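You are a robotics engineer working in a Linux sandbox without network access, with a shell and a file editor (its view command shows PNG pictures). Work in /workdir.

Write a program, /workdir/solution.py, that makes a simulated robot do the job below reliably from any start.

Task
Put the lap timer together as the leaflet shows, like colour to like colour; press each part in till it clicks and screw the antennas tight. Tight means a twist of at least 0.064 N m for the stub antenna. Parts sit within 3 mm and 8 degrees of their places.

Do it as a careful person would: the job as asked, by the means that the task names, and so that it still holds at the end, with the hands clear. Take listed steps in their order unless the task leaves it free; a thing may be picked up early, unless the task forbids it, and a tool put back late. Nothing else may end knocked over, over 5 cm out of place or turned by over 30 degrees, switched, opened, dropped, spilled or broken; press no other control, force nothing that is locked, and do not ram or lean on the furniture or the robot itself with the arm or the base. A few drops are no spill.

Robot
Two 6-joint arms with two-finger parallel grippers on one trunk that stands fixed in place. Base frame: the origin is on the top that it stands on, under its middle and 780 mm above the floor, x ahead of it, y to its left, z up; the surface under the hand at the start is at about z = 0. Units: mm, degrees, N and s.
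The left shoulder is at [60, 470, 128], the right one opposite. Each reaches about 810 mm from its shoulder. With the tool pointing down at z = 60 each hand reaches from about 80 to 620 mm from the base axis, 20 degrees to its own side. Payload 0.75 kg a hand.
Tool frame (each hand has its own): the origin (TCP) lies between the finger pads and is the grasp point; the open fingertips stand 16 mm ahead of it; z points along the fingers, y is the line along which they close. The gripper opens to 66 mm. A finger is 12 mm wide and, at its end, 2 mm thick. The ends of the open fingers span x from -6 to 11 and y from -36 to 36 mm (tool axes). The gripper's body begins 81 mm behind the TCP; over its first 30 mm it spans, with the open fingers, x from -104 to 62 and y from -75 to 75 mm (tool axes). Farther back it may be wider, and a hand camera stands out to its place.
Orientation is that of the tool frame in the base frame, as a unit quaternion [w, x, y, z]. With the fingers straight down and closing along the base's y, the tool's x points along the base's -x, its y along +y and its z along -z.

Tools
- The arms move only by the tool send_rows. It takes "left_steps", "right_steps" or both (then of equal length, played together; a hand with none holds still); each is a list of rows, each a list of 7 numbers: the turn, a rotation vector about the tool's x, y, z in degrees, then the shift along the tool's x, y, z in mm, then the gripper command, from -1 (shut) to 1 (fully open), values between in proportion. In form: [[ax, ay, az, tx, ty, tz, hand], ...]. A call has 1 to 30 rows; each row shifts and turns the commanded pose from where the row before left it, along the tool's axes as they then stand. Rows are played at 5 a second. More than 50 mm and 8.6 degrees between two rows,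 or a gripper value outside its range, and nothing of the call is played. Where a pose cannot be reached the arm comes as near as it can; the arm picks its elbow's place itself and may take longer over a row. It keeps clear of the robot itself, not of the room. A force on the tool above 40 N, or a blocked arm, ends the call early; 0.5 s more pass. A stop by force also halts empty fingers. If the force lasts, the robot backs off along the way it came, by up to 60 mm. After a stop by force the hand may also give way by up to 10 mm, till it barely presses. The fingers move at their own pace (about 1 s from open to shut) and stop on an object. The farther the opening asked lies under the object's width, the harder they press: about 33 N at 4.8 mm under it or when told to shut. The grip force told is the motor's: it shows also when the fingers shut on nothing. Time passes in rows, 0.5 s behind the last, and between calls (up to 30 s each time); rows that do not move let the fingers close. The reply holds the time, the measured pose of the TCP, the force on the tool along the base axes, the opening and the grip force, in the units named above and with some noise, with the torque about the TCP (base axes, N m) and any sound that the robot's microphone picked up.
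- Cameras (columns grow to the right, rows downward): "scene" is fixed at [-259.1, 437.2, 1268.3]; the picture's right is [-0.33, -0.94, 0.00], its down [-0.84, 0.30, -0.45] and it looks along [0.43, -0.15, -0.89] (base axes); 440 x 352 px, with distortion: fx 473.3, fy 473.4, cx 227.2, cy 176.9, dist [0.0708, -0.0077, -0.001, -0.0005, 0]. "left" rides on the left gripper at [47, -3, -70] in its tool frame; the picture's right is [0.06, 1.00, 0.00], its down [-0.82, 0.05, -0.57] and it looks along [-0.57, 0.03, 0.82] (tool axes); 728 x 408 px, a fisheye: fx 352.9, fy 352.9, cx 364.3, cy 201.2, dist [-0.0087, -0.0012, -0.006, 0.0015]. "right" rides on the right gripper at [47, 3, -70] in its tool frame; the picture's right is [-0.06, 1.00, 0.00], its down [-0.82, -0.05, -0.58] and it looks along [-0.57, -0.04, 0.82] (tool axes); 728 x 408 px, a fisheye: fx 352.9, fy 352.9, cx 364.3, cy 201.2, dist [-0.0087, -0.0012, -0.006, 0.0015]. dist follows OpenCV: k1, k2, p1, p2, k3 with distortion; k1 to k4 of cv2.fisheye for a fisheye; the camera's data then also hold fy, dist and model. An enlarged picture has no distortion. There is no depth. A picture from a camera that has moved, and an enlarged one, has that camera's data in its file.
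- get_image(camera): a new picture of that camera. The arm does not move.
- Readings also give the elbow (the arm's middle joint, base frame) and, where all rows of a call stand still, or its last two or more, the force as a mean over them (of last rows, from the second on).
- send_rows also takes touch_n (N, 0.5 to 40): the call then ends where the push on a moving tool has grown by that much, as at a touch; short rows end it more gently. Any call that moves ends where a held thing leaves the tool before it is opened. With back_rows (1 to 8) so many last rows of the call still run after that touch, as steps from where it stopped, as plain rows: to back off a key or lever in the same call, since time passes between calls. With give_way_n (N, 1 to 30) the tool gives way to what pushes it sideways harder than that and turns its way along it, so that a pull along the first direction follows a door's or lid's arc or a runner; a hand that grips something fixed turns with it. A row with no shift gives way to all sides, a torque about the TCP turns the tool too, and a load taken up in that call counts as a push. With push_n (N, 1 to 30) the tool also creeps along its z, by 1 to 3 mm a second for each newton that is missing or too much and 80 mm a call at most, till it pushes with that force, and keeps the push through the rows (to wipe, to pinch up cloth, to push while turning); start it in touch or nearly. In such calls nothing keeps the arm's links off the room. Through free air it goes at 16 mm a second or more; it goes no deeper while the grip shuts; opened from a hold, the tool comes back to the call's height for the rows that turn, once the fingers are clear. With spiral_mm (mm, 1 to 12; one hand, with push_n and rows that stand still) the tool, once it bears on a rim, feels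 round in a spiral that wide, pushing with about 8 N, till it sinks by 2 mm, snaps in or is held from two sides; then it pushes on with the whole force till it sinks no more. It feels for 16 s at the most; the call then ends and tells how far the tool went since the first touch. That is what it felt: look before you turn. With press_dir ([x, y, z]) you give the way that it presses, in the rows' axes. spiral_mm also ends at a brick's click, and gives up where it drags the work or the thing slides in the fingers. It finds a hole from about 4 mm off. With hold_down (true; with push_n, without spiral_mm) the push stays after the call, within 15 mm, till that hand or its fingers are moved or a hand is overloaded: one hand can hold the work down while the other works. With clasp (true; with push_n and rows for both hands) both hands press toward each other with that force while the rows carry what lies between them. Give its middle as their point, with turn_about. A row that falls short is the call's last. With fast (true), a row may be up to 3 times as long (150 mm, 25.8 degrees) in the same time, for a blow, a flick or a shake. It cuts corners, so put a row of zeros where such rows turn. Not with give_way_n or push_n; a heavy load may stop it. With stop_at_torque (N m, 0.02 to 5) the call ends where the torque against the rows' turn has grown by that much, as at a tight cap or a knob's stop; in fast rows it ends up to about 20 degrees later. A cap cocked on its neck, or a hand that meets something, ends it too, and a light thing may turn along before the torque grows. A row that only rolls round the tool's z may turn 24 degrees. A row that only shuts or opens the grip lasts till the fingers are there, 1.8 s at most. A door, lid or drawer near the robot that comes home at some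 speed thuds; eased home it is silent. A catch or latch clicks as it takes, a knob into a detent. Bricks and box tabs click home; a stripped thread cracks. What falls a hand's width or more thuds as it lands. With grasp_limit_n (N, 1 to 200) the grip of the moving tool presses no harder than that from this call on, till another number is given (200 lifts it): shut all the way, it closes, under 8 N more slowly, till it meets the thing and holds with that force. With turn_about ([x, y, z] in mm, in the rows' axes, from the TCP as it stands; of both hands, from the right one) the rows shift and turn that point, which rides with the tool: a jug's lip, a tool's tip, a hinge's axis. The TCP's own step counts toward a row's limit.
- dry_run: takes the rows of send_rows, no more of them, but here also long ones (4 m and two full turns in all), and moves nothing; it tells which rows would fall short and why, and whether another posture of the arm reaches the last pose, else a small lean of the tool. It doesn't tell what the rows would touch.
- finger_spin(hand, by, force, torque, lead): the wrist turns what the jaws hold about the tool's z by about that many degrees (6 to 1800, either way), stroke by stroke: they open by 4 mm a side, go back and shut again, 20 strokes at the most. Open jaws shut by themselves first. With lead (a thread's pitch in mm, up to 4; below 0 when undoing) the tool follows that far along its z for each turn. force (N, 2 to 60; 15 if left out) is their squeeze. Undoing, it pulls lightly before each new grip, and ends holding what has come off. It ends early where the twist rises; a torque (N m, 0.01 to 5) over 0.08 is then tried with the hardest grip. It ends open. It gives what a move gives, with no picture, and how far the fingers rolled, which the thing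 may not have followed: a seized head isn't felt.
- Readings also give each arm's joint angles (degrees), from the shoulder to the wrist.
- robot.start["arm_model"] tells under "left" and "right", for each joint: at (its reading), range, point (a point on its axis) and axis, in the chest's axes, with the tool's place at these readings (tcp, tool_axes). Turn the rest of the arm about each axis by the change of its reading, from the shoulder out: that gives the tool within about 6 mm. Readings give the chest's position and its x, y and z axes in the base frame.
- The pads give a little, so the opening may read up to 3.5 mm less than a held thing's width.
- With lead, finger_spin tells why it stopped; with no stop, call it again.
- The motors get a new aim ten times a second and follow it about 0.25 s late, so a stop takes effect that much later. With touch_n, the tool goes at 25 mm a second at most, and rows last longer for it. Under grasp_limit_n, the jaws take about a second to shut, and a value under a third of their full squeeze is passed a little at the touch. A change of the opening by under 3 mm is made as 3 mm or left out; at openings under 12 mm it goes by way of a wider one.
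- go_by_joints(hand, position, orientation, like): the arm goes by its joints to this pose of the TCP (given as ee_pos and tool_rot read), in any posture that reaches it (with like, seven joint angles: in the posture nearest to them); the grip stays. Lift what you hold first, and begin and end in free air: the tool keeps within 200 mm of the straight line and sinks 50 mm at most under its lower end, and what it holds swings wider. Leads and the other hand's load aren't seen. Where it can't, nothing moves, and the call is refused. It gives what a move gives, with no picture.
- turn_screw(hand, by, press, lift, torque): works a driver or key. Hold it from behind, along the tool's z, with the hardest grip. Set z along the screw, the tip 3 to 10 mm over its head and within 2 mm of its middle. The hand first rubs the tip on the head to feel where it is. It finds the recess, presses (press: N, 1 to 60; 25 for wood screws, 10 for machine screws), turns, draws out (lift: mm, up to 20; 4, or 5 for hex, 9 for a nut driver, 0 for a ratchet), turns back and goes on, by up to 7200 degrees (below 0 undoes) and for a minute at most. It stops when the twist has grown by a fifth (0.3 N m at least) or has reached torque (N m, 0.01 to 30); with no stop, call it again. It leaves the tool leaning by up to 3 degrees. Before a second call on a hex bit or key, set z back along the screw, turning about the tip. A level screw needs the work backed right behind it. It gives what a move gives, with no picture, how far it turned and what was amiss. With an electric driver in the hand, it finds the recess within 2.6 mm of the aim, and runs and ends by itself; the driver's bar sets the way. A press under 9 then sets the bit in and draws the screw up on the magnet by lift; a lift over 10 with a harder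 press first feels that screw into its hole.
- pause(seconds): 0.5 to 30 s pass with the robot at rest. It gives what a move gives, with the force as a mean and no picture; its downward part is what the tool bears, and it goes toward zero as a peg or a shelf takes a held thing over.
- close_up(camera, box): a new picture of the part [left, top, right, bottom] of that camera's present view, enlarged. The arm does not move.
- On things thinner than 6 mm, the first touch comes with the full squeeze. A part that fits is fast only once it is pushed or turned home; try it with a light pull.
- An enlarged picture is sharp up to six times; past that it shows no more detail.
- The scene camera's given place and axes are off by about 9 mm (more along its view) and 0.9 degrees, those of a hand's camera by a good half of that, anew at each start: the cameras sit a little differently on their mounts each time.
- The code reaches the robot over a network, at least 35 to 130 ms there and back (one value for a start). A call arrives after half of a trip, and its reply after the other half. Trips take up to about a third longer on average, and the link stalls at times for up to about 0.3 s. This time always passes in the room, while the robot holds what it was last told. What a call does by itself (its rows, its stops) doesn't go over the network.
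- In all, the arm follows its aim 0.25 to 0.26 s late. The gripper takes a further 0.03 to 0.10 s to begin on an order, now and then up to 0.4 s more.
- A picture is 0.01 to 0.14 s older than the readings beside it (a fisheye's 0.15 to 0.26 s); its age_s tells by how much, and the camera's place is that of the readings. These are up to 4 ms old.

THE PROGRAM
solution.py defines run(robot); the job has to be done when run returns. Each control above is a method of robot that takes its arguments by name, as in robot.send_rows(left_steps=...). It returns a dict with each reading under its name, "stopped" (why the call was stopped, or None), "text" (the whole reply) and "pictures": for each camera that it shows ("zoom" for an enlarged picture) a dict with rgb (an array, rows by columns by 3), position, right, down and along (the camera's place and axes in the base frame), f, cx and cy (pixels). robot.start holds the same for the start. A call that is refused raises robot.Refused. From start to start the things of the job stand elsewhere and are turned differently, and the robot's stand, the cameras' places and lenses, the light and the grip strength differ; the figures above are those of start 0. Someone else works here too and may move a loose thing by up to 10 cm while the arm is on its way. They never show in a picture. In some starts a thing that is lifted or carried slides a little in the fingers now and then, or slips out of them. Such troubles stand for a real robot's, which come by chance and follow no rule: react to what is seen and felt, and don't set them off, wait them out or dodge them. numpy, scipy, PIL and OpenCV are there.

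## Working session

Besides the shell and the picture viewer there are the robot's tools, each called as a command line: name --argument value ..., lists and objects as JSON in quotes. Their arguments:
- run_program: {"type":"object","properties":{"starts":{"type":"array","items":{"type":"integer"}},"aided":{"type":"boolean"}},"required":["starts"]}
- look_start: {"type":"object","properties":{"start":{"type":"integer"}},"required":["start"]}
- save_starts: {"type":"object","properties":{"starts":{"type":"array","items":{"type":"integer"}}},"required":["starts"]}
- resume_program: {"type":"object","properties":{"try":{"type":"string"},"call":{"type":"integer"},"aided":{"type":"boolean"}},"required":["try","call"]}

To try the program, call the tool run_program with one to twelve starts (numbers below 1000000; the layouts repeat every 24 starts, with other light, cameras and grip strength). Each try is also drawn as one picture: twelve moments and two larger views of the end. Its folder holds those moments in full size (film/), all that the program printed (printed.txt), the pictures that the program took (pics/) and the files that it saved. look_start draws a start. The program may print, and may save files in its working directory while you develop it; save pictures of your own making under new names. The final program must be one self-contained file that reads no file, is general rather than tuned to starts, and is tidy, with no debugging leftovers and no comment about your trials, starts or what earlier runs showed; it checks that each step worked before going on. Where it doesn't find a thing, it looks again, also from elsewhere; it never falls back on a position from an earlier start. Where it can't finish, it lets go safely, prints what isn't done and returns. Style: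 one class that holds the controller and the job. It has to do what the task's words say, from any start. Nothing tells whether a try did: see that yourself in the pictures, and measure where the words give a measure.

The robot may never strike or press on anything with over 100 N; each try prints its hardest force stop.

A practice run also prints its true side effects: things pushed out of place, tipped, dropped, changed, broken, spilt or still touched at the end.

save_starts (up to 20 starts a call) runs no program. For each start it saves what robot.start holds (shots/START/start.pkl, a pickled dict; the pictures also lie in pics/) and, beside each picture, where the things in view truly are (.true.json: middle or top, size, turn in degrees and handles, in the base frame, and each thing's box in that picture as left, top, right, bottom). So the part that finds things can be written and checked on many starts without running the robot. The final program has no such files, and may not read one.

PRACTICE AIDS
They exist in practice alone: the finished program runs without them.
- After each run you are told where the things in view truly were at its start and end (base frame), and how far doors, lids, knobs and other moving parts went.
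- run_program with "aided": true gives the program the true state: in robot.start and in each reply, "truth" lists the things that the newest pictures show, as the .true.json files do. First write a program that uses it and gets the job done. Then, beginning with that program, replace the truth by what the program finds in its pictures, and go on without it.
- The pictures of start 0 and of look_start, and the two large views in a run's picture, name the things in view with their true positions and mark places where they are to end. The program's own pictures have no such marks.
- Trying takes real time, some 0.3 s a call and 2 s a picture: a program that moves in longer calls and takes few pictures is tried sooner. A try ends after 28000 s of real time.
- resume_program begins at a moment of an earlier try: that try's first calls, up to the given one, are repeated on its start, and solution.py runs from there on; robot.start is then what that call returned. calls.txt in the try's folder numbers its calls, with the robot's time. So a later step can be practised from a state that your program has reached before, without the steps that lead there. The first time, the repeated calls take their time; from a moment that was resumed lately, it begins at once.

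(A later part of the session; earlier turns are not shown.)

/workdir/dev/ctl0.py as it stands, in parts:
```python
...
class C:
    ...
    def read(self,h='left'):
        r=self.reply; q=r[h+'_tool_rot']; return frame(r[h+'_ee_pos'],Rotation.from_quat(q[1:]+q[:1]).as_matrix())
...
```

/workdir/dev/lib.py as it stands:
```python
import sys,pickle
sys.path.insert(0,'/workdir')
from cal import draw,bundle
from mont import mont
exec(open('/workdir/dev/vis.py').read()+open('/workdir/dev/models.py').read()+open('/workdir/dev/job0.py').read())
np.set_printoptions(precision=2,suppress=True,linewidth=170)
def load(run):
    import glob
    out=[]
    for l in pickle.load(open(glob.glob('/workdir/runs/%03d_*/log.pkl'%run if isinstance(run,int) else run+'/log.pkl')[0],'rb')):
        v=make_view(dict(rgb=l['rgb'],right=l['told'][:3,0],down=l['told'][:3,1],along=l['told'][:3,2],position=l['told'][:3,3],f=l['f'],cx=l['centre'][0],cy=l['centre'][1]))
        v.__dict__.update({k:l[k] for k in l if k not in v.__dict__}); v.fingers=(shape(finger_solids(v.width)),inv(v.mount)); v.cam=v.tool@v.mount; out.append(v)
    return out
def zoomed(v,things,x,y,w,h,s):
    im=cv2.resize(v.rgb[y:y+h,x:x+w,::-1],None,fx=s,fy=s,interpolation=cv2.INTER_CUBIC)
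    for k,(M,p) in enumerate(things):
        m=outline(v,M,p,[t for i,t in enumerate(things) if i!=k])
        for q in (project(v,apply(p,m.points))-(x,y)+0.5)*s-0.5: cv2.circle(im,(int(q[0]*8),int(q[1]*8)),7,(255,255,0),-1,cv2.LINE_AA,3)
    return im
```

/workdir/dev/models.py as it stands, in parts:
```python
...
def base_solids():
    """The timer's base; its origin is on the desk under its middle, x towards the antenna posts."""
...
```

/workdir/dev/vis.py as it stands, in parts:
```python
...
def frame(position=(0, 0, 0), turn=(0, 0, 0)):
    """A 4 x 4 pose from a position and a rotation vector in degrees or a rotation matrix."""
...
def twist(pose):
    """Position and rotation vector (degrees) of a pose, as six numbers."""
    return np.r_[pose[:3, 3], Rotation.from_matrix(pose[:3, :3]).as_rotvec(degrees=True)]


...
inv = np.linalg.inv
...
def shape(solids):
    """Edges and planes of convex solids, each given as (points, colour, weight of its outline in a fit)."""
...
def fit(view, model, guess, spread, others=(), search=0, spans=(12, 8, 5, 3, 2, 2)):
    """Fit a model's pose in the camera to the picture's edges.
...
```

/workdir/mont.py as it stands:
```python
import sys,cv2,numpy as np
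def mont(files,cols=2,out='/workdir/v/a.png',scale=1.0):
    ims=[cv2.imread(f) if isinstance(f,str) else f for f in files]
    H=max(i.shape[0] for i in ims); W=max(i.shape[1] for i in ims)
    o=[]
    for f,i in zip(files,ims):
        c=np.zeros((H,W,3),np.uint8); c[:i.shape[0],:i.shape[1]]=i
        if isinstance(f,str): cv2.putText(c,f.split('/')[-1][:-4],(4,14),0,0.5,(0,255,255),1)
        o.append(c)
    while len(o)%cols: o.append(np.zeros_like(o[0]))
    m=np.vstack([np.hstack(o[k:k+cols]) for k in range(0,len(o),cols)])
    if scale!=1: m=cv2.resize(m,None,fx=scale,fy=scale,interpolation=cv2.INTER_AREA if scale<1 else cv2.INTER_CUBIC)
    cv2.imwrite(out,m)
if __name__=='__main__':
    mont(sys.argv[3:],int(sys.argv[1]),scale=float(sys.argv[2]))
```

run_program --starts '[22,0,1,4,12,14,16,20]' --aided true

```text
start 22: the program ran to its end; ended at 24 s after 20 calls; force stops 0; side effects: none; picture: runs/016_start22/film.png
truly, at the start (base frame, mm): red receiver card middle [261.0, 65.0, 24.0], turned -92.0 degrees; yellow receiver card middle [264.0, 157.0, 24.0], turned -92.0 degrees; green receiver card middle [259.0, 19.0, 24.0], turned -92.0 degrees; blue receiver card middle [263.0, 111.0, 24.0], turned -92.0 degrees; processor card middle [309.0, 128.0, 24.0], turned -92.0 degrees; round beeper middle [564.0, 86.0, 11.0], turned -19.0 degrees; purple cell middle [335.0, 413.0, 9.0], turned -33.0 degrees; purple cell middle [199.0, 109.0, 9.0], turned 79.0 degrees; timer hood middle [325.0, 532.0, 32.0], turned -179.0 degrees; stub antenna middle [424.0, 150.0, 39.0], turned -92.0 degrees; stub antenna middle [422.0, 104.0, 39.0], turned -92.0 degrees; stub antenna middle [420.0, 58.0, 39.0], turned -92.0 degrees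; stub antenna middle [418.0, 12.0, 39.0], turned -92.0 degrees; timer parts rack middle [340.0, 85.0, 10.0], turned -92.0 degrees; timer base middle [347.0, 290.0, 18.0], turned -90.0 degrees; timer leaflet middle [595.0, 366.0, 133.0], turned -91.0 degrees
truly, at the end (base frame, mm): red receiver card middle [261.0, 65.0, 24.0], turned -92.0 degrees; yellow receiver card middle [264.0, 157.0, 24.0], turned -92.0 degrees; green receiver card middle [259.0, 19.0, 24.0], turned -92.0 degrees; blue receiver card middle [263.0, 111.0, 24.0], turned -92.0 degrees; processor card middle [309.0, 128.0, 24.0], turned -92.0 degrees; round beeper middle [564.0, 86.0, 11.0], turned -19.0 degrees; purple cell middle [335.0, 413.0, 9.0], turned -33.0 degrees; purple cell middle [199.0, 109.0, 9.0], turned 79.0 degrees; timer hood middle [325.0, 532.0, 32.0], turned -179.0 degrees; stub antenna middle [424.0, 150.0, 39.0], turned -92.0 degrees; stub antenna middle [422.0, 104.0, 39.0], turned -92.0 degrees; stub antenna middle [420.0, 58.0, 39.0], turned -92.0 degrees; stub antenna middle [418.0, 12.0, 39.0], turned -92.0 degrees; timer base middle [347.0, 290.0, 18.0], turned -90.0 degrees; timer parts rack middle [340.0, 85.0, 10.0], turned -92.0 degrees; spare motor middle [361.0, -453.0, 20.0], turned -35.0 degrees

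start 0: the program ran to its end; ended at 23 s after 20 calls; force stops 0; side effects: none; picture: runs/016_start0/film.png
truly, at the start (base frame, mm): red receiver card middle [207.0, 48.0, 24.0], turned -91.0 degrees; yellow receiver card middle [209.0, 140.0, 24.0], turned -91.0 degrees; green receiver card middle [206.0, 2.0, 24.0], turned -91.0 degrees; blue receiver card middle [208.0, 94.0, 24.0], turned -91.0 degrees; processor card middle [254.0, 112.0, 24.0], turned -91.0 degrees; round beeper middle [148.0, -3.0, 11.0], turned 21.0 degrees; purple cell middle [345.0, 155.0, 22.0], turned 111.0 degrees; purple cell middle [166.0, 174.0, 9.0], turned -117.0 degrees; timer hood middle [314.0, 584.0, 32.0], turned 0.0 degrees; stub antenna middle [369.0, 137.0, 39.0], turned -91.0 degrees; stub antenna middle [368.0, 91.0, 39.0], turned -91.0 degrees; stub antenna middle [367.0, 45.0, 39.0], turned -91.0 degrees; stub antenna middle [366.0, -1.0, 39.0], turned -91.0 degrees; timer parts rack middle [286.0, 69.0, 10.0], turned -91.0 degrees; timer base middle [297.0, 290.0, 18.0], turned -90.0 degrees; flight battery middle [367.0, -250.0, 19.0], turned -90.0 degrees
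truly, at the end (base frame, mm): red receiver card middle [207.0, 48.0, 24.0], turned -91.0 degrees; yellow receiver card middle [209.0, 140.0, 24.0], turned -91.0 degrees; green receiver card middle [206.0, 2.0, 24.0], turned -91.0 degrees; blue receiver card middle [208.0, 94.0, 24.0], turned -91.0 degrees; processor card middle [254.0, 112.0, 24.0], turned -91.0 degrees; round beeper middle [148.0, -3.0, 11.0], turned 21.0 degrees; purple cell middle [345.0, 155.0, 22.0], turned 111.0 degrees; purple cell middle [166.0, 174.0, 9.0], turned -117.0 degrees; timer hood middle [314.0, 584.0, 32.0], turned 0.0 degrees; stub antenna middle [369.0, 137.0, 39.0], turned -91.0 degrees; stub antenna middle [368.0, 91.0, 39.0], turned -91.0 degrees; stub antenna middle [367.0, 45.0, 39.0], turned -91.0 degrees; stub antenna middle [366.0, -1.0, 39.0], turned -91.0 degrees; timer base middle [297.0, 290.0, 18.0], turned -90.0 degrees; timer parts rack middle [286.0, 69.0, 10.0], turned -91.0 degrees; timer leaflet middle [509.0, 181.0, 133.0], turned -89.0 degrees

start 1: the program ran to its end; ended at 24 s after 20 calls; force stops 0; side effects: none; picture: runs/016_start1/film.png
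truly, at the start (base frame, mm): red receiver card middle [158.0, 64.0, 24.0], turned -92.0 degrees; yellow receiver card middle [160.0, 156.0, 24.0], turned -92.0 degrees; green receiver card middle [156.0, 18.0, 24.0], turned -92.0 degrees; blue receiver card middle [159.0, 110.0, 24.0], turned -92.0 degrees; processor card middle [205.0, 128.0, 24.0], turned -92.0 degrees; round beeper middle [158.0, -29.0, 11.0], turned -13.0 degrees; purple cell middle [446.0, 24.0, 9.0], turned -39.0 degrees; purple cell middle [263.0, 94.0, 22.0], turned -169.0 degrees; timer hood middle [249.0, 506.0, 32.0], turned -93.0 degrees; stub antenna middle [320.0, 152.0, 39.0], turned -92.0 degrees; stub antenna middle [319.0, 106.0, 39.0], turned -92.0 degrees; stub antenna middle [318.0, 60.0, 39.0], turned -92.0 degrees; stub antenna middle [316.0, 14.0, 39.0], turned -92.0 degrees; charger start key middle [501.0, -473.0, 42.0], slid to -0.0 (shut 0.0, open 2.0); charger mode dial middle [509.0, -534.0, 49.0], turned to 0.0 degrees (shut 0.0, open 270.0); charging tile middle [409.0, -498.0, 3.0], turned -90.0 degrees
truly, at the end (base frame, mm): red receiver card middle [158.0, 64.0, 24.0], turned -92.0 degrees; yellow receiver card middle [160.0, 156.0, 24.0], turned -92.0 degrees; green receiver card middle [156.0, 18.0, 24.0], turned -92.0 degrees; blue receiver card middle [159.0, 110.0, 24.0], turned -92.0 degrees; processor card middle [205.0, 128.0, 24.0], turned -92.0 degrees; round beeper middle [158.0, -29.0, 11.0], turned -13.0 degrees; purple cell middle [446.0, 24.0, 9.0], turned -39.0 degrees; purple cell middle [263.0, 94.0, 22.0], turned -169.0 degrees; timer hood middle [249.0, 506.0, 32.0], turned -93.0 degrees; stub antenna middle [320.0, 152.0, 39.0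], turned -92.0 degrees; stub antenna middle [319.0, 106.0, 39.0], turned -92.0 degrees; stub antenna middle [318.0, 60.0, 39.0], turned -92.0 degrees; stub antenna middle [316.0, 14.0, 39.0], turned -92.0 degrees; timer base middle [297.0, 290.0, 18.0], turned -90.0 degrees; timer parts rack middle [237.0, 85.0, 10.0], turned -92.0 degrees; spare motor middle [312.0, -453.0, 20.0], turned -35.0 degrees
truly, parts that move: charger start key slides from 0 (shut) to 2 (open) mm: -0 at the start, -0 to -0 on the way, -0 at the end; charger mode dial turns from 0 (shut) to 270 (open) degrees: 0 at the start, 0 to 0 on the way, 0 at the end

start 4: the program ran to its end; ended at 24 s after 20 calls; force stops 0; side effects: none; picture: runs/016_start4/film.png
truly, at the start (base frame, mm): red receiver card middle [193.0, 42.0, 24.0], turned -90.0 degrees; yellow receiver card middle [193.0, 134.0, 24.0], turned -90.0 degrees; green receiver card middle [193.0, -4.0, 24.0], turned -90.0 degrees; blue receiver card middle [193.0, 88.0, 24.0], turned -90.0 degrees; processor card middle [239.0, 107.0, 24.0], turned -90.0 degrees; round beeper middle [96.0, 246.0, 11.0], turned -158.0 degrees; purple cell middle [399.0, 49.0, 9.0], turned -88.0 degrees; purple cell middle [441.0, -27.0, 9.0], turned -79.0 degrees; timer hood middle [308.0, 504.0, 32.0], turned 24.0 degrees; stub antenna middle [353.0, 134.0, 39.0], turned -90.0 degrees; stub antenna middle [353.0, 88.0, 39.0], turned -90.0 degrees; stub antenna middle [353.0, 42.0, 39.0], turned -90.0 degrees; stub antenna middle [353.0, -4.0, 39.0], turned -90.0 degrees; timer leaflet middle [557.0, 376.0, 133.0], turned -97.0 degrees; timer parts rack middle [272.0, 65.0, 10.0], turned -90.0 degrees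; timer base middle [297.0, 290.0, 18.0], turned -90.0 degrees
truly, at the end (base frame, mm): red receiver card middle [193.0, 42.0, 24.0], turned -90.0 degrees; yellow receiver card middle [193.0, 134.0, 24.0], turned -90.0 degrees; green receiver card middle [193.0, -4.0, 24.0], turned -90.0 degrees; blue receiver card middle [193.0, 88.0, 24.0], turned -90.0 degrees; processor card middle [239.0, 107.0, 24.0], turned -90.0 degrees; round beeper middle [96.0, 246.0, 11.0], turned -158.0 degrees; purple cell middle [399.0, 49.0, 9.0], turned -88.0 degrees; purple cell middle [441.0, -27.0, 9.0], turned -79.0 degrees; timer hood middle [308.0, 504.0, 32.0], turned 24.0 degrees; stub antenna middle [353.0, 134.0, 39.0], turned -90.0 degrees; stub antenna middle [353.0, 88.0, 39.0], turned -90.0 degrees; stub antenna middle [353.0, 42.0, 39.0], turned -90.0 degrees; stub antenna middle [353.0, -4.0, 39.0], turned -90.0 degrees; timer base middle [297.0, 290.0, 18.0], turned -90.0 degrees; timer parts rack middle [272.0, 65.0, 10.0], turned -90.0 degrees; spare motor middle [311.0, -453.0, 20.0], turned -35.0 degrees

start 12: the program ran to its end; ended at 23 s after 20 calls; force stops 0; side effects: none; picture: runs/016_start12/film.png
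truly, at the start (base frame, mm): red receiver card middle [181.0, 64.0, 24.0], turned -97.0 degrees; yellow receiver card middle [191.0, 155.0, 24.0], turned -97.0 degrees; green receiver card middle [175.0, 18.0, 24.0], turned -97.0 degrees; blue receiver card middle [186.0, 110.0, 24.0], turned -97.0 degrees; processor card middle [233.0, 123.0, 24.0], turned -97.0 degrees; round beeper middle [493.0, 49.0, 11.0], turned 167.0 degrees; purple cell middle [288.0, 123.0, 22.0], turned -97.0 degrees; purple cell middle [291.0, -35.0, 18.0], turned -83.0 degrees; timer hood middle [234.0, 498.0, 32.0], turned -96.0 degrees; stub antenna middle [350.0, 137.0, 39.0], turned -97.0 degrees; stub antenna middle [345.0, 91.0, 39.0], turned -97.0 degrees; stub antenna middle [340.0, 45.0, 39.0], turned -97.0 degrees; stub antenna middle [334.0, 0.0, 39.0], turned -97.0 degrees; charger start key middle [501.0, -473.0, 42.0], slid to -0.0 (shut 0.0, open 2.0); charger mode dial middle [509.0, -534.0, 49.0], turned to 0.0 degrees (shut 0.0, open 270.0); charging tile middle [409.0, -498.0, 3.0], turned -90.0 degrees
truly, at the end (base frame, mm): red receiver card middle [181.0, 64.0, 24.0], turned -97.0 degrees; yellow receiver card middle [191.0, 155.0, 24.0], turned -97.0 degrees; green receiver card middle [175.0, 18.0, 24.0], turned -97.0 degrees; blue receiver card middle [186.0, 110.0, 24.0], turned -97.0 degrees; processor card middle [233.0, 123.0, 24.0], turned -97.0 degrees; round beeper middle [493.0, 49.0, 11.0], turned 167.0 degrees; purple cell middle [288.0, 123.0, 22.0], turned -97.0 degrees; purple cell middle [291.0, -35.0, 18.0], turned -83.0 degrees; timer hood middle [234.0, 498.0, 32.0], turned -96.0 degrees; stub antenna middle [350.0, 137.0, 39.0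], turned -97.0 degrees; stub antenna middle [345.0, 91.0, 39.0], turned -97.0 degrees; stub antenna middle [340.0, 45.0, 39.0], turned -97.0 degrees; stub antenna middle [334.0, 0.0, 39.0], turned -97.0 degrees; timer base middle [297.0, 290.0, 18.0], turned -90.0 degrees; timer parts rack middle [261.0, 78.0, 10.0], turned -97.0 degrees; spare motor middle [312.0, -453.0, 20.0], turned -35.0 degrees
truly, parts that move: charger start key slides from 0 (shut) to 2 (open) mm: -0 at the start, -0 to -0 on the way, -0 at the end; charger mode dial turns from 0 (shut) to 270 (open) degrees: 0 at the start, 0 to 0 on the way, 0 at the end

start 14: the program ran to its end; ended at 25 s after 20 calls; force stops 0; side effects: none; picture: runs/016_start14/film.png
truly, at the start (base frame, mm): red receiver card middle [193.0, 42.0, 24.0], turned -90.0 degrees; yellow receiver card middle [193.0, 134.0, 24.0], turned -90.0 degrees; green receiver card middle [193.0, -4.0, 24.0], turned -90.0 degrees; blue receiver card middle [193.0, 88.0, 24.0], turned -90.0 degrees; processor card middle [239.0, 107.0, 24.0], turned -90.0 degrees; round beeper middle [147.0, 84.0, 11.0], turned 4.0 degrees; purple cell middle [154.0, 185.0, 9.0], turned 179.0 degrees; purple cell middle [231.0, -44.0, 18.0], turned 93.0 degrees; timer hood middle [397.0, 521.0, 32.0], turned -114.0 degrees; stub antenna middle [353.0, 134.0, 39.0], turned -90.0 degrees; stub antenna middle [353.0, 88.0, 39.0], turned -90.0 degrees; stub antenna middle [353.0, 42.0, 39.0], turned -90.0 degrees; stub antenna middle [353.0, -4.0, 39.0], turned -90.0 degrees; timer parts rack middle [272.0, 65.0, 10.0], turned -90.0 degrees; timer base middle [297.0, 290.0, 18.0], turned -90.0 degrees; timer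 leaflet middle [550.0, 186.0, 133.0], turned -95.0 degrees
truly, at the end (base frame, mm): red receiver card middle [193.0, 42.0, 24.0], turned -90.0 degrees; yellow receiver card middle [193.0, 134.0, 24.0], turned -90.0 degrees; green receiver card middle [193.0, -4.0, 24.0], turned -90.0 degrees; blue receiver card middle [193.0, 88.0, 24.0], turned -90.0 degrees; processor card middle [239.0, 107.0, 24.0], turned -90.0 degrees; round beeper middle [147.0, 84.0, 11.0], turned 4.0 degrees; purple cell middle [154.0, 185.0, 9.0], turned 179.0 degrees; purple cell middle [231.0, -44.0, 18.0], turned 93.0 degrees; timer hood middle [397.0, 521.0, 32.0], turned -114.0 degrees; stub antenna middle [353.0, 134.0, 39.0], turned -90.0 degrees; stub antenna middle [353.0, 88.0, 39.0], turned -90.0 degrees; stub antenna middle [353.0, 42.0, 39.0], turned -90.0 degrees; stub antenna middle [353.0, -4.0, 39.0], turned -90.0 degrees; timer base middle [297.0, 290.0, 18.0], turned -90.0 degrees; timer parts rack middle [272.0, 65.0, 10.0], turned -90.0 degrees; spare motor middle [311.0, -453.0, 20.0], turned -35.0 degrees

start 16: the program ran to its end; ended at 25 s after 20 calls; force stops 0; side effects: none; picture: runs/016_start16/film.png
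truly, at the start (base frame, mm): red receiver card middle [182.0, 57.0, 24.0], turned -89.0 degrees; yellow receiver card middle [180.0, 149.0, 24.0], turned -89.0 degrees; green receiver card middle [183.0, 11.0, 24.0], turned -89.0 degrees; blue receiver card middle [181.0, 103.0, 24.0], turned -89.0 degrees; processor card middle [226.0, 123.0, 24.0], turned -89.0 degrees; round beeper middle [501.0, 73.0, 11.0], turned 114.0 degrees; purple cell middle [400.0, 153.0, 9.0], turned -101.0 degrees; purple cell middle [168.0, 212.0, 9.0], turned -167.0 degrees; timer hood middle [295.0, 548.0, 32.0], turned 81.0 degrees; stub antenna middle [340.0, 152.0, 39.0], turned -89.0 degrees; stub antenna middle [341.0, 106.0, 39.0], turned -89.0 degrees; stub antenna middle [342.0, 60.0, 39.0], turned -89.0 degrees; stub antenna middle [343.0, 14.0, 39.0], turned -89.0 degrees; timer parts rack middle [260.0, 81.0, 10.0], turned -89.0 degrees; timer leaflet middle [561.0, 336.0, 133.0], turned -82.0 degrees; timer base middle [297.0, 290.0, 18.0], turned -90.0 degrees
truly, at the end (base frame, mm): red receiver card middle [182.0, 57.0, 24.0], turned -89.0 degrees; yellow receiver card middle [180.0, 149.0, 24.0], turned -89.0 degrees; green receiver card middle [183.0, 11.0, 24.0], turned -89.0 degrees; blue receiver card middle [181.0, 103.0, 24.0], turned -89.0 degrees; processor card middle [226.0, 123.0, 24.0], turned -89.0 degrees; round beeper middle [501.0, 73.0, 11.0], turned 114.0 degrees; purple cell middle [400.0, 153.0, 9.0], turned -101.0 degrees; purple cell middle [168.0, 212.0, 9.0], turned -167.0 degrees; timer hood middle [295.0, 548.0, 32.0], turned 81.0 degrees; stub antenna middle [340.0, 152.0, 39.0], turned -89.0 degrees; stub antenna middle [341.0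, 106.0, 39.0], turned -89.0 degrees; stub antenna middle [342.0, 60.0, 39.0], turned -89.0 degrees; stub antenna middle [343.0, 14.0, 39.0], turned -89.0 degrees; timer base middle [297.0, 290.0, 18.0], turned -90.0 degrees; timer parts rack middle [260.0, 81.0, 10.0], turned -89.0 degrees; spare motor middle [311.0, -453.0, 20.0], turned -35.0 degrees

start 20: the program ran to its end; ended at 22 s after 20 calls; force stops 0; side effects: none; picture: runs/016_start20/film.png
truly, at the start (base frame, mm): red receiver card middle [154.0, 67.0, 24.0], turned -89.0 degrees; yellow receiver card middle [153.0, 159.0, 24.0], turned -89.0 degrees; green receiver card middle [155.0, 21.0, 24.0], turned -89.0 degrees; blue receiver card middle [154.0, 113.0, 24.0], turned -89.0 degrees; processor card middle [199.0, 132.0, 24.0], turned -89.0 degrees; round beeper middle [526.0, 30.0, 11.0], turned 121.0 degrees; purple cell middle [253.0, 139.0, 22.0], turned -89.0 degrees; purple cell middle [255.0, 43.0, 22.0], turned -89.0 degrees; timer hood middle [317.0, 504.0, 32.0], turned -148.0 degrees; stub antenna middle [313.0, 161.0, 39.0], turned -89.0 degrees; stub antenna middle [314.0, 115.0, 39.0], turned -89.0 degrees; stub antenna middle [314.0, 69.0, 39.0], turned -89.0 degrees; stub antenna middle [315.0, 23.0, 39.0], turned -89.0 degrees; charger start key middle [501.0, -473.0, 42.0], slid to -0.0 (shut 0.0, open 2.0); charger mode dial middle [509.0, -534.0, 49.0], turned to 0.0 degrees (shut 0.0, open 270.0); charging tile middle [409.0, -498.0, 3.0], turned -90.0 degrees
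truly, at the end (base frame, mm): red receiver card middle [154.0, 67.0, 24.0], turned -89.0 degrees; yellow receiver card middle [153.0, 159.0, 24.0], turned -89.0 degrees; green receiver card middle [155.0, 21.0, 24.0], turned -89.0 degrees; blue receiver card middle [154.0, 113.0, 24.0], turned -89.0 degrees; processor card middle [199.0, 132.0, 24.0], turned -89.0 degrees; round beeper middle [526.0, 30.0, 11.0], turned 121.0 degrees; purple cell middle [253.0, 139.0, 22.0], turned -89.0 degrees; purple cell middle [255.0, 43.0, 22.0], turned -89.0 degrees; timer hood middle [317.0, 504.0, 32.0], turned -148.0 degrees; stub antenna middle [313.0, 161.0, 39.0], turned -89.0 degrees; stub antenna middle [314.0, 115.0, 39.0], turned -89.0 degrees; stub antenna middle [314.0, 69.0, 39.0], turned -89.0 degrees; stub antenna middle [315.0, 23.0, 39.0], turned -89.0 degrees; timer base middle [297.0, 290.0, 18.0], turned -90.0 degrees; timer parts rack middle [233.0, 91.0, 10.0], turned -89.0 degrees; spare motor middle [312.0, -453.0, 20.0], turned -35.0 degrees
truly, parts that move: charger start key slides from 0 (shut) to 2 (open) mm: -0 at the start, -0 to -0 on the way, -0 at the end; charger mode dial turns from 0 (shut) to 270 (open) degrees: 0 at the start, 0 to 0 on the way, 0 at the end
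```

```bash
ls /workdir/runs
```

```text
002_start1
004_start16
005_start2
006_start3
007_start3
008_start7
009_start21
010_start21
011_start3
012_start3
013_start0
015_start22
016_start0
016_start1
016_start12
016_start14
016_start16
016_start20
016_start22
016_start4
```

```bash
cd /workdir/dev && cat > cal_f3.py <<'E'
from lib import *
from scipy.optimize import least_squares
ST=[22,0,1,4,12,14,16,20]
B=shape(base_solids()); out={}
for s in ST:
    V=load('/workdir/runs/016_start%d'%s); nom=V[0].mount
    base=frame((347 if s==22 else 297,290,0)); F=[fit(v,B,inv(v.cam)@base,[20,20,20,5,5,5],[v.fingers],search=70) for v in V[7:]]
    def mount(x): return frame((x[0],x[1],0),(x[2],x[3],0))@nom
    def res(x):
        r=[]
        for v,f in zip(V[7:],F):
            T=frame(v.read[:3,3],(frame(turn=x[4:7])@v.read)[:3,:3])
            r.append(twist(inv(frame((x[7],x[8],x[9]),(0,0,x[10])))@T@mount(x)@f.pose)*[1,1,1,3,3,3])
        return np.concatenate(r)
    o=least_squares(res,[0,0,0,0,0,0,0,297,290,0,0]); x=o.x
    M=mount(x); out[s]=M
    print(s,[round(f.score,2) for f in F],'cam shift',M[:3,3]-nom[:3,3],'rot',x[2:4],'lean',x[4:7],'base',x[7:],'rms %.2f'%np.sqrt(np.mean(o.fun**2)),nom[:3,3],V[0].f,V[1].f)
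pickle.dump(out,open('axis.pkl','wb'))
ims=[]
for s in (0,4,16):
    V=load('/workdir/runs/016_start%d'%s)
    ims+=[cv2.convertScaleAbs(V[k].rgb[230:700,:,::-1],alpha=1.5) for k in (1,2)]
mont(ims,2,scale=0.8)
E
python3 cal_f3.py
```

```text
22 [np.float64(0.82), np.float64(0.76), np.float64(0.87)] cam shift [-5.18  6.38  0.17] rot [ 0.6  -0.24] lean [ 3.79 -0.94 -9.1 ] base [340.56 284.54   9.73  -7.57] rms 0.33 [ 47.94  -3.57 -70.05] 253.5 525.6
0 [np.float64(0.84), np.float64(0.78), np.float64(0.85)] cam shift [ 1.64 -2.22 -0.07] rot [-0.22  0.1 ] lean [-0.95 -0.52 10.44] base [296.57 294.07  -1.79   8.58] rms 0.10 [ 47.93  -3.77 -69.95] 253.5 525.6
1 [np.float64(0.85), np.float64(0.84), np.float64(0.87)] cam shift [-2.67 -2.54 -0.19] rot [-0.28  0.24] lean [-1.25 -2.01  9.06] base [296.92 296.21  -3.51   5.85] rms 0.24 [ 47.96  -2.33 -70.14] 253.5 525.6
4 [np.float64(0.86), np.float64(0.74), np.float64(0.87)] cam shift [ 3.2   7.18 -0.13] rot [-0.28  0.17] lean [ 1.49  0.91 -4.89] base [293.5  285.87   1.1   -4.67] rms 0.09 [ 48.48  -1.97 -69.84] 253.5 525.6
12 [np.float64(0.82), np.float64(0.83), np.float64(0.85)] cam shift [-3.8  -2.85 -0.32] rot [0.15 0.38] lean [-2.61 -0.19  6.49] base [298.85 296.44  -0.7    8.55] rms 0.19 [ 47.19  -3.83 -70.06] 253.5 525.6
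14 [np.float64(0.82), np.float64(0.79), np.float64(0.9)] cam shift [ 3.77  7.43 -0.09] rot [-0.06  0.12] lean [  1.89   3.19 -16.24] base [292.14 282.07  -5.98 -15.12] rms 0.31 [ 47.48  -1.99 -70.24] 253.5 525.6
16 [np.float64(0.82), np.float64(0.83), np.float64(0.86)] cam shift [ 2.15 -5.47 -0.22] rot [-0.26  0.28] lean [-3.7  -0.85 10.94] base [299.42 298.36  -5.24   9.29] rms 0.23 [ 47.44  -1.92 -70.04] 253.5 525.6
20 [np.float64(0.84), np.float64(0.76), np.float64(0.89)] cam shift [ 3.7  10.71  0.64] rot [ 0.12 -0.76] lean [ 0.41  2.1  -7.13] base [294.25 285.63  -0.35  -7.43] rms 0.23 [ 48.46  -2.58 -70.03] 253.5 525.6
```

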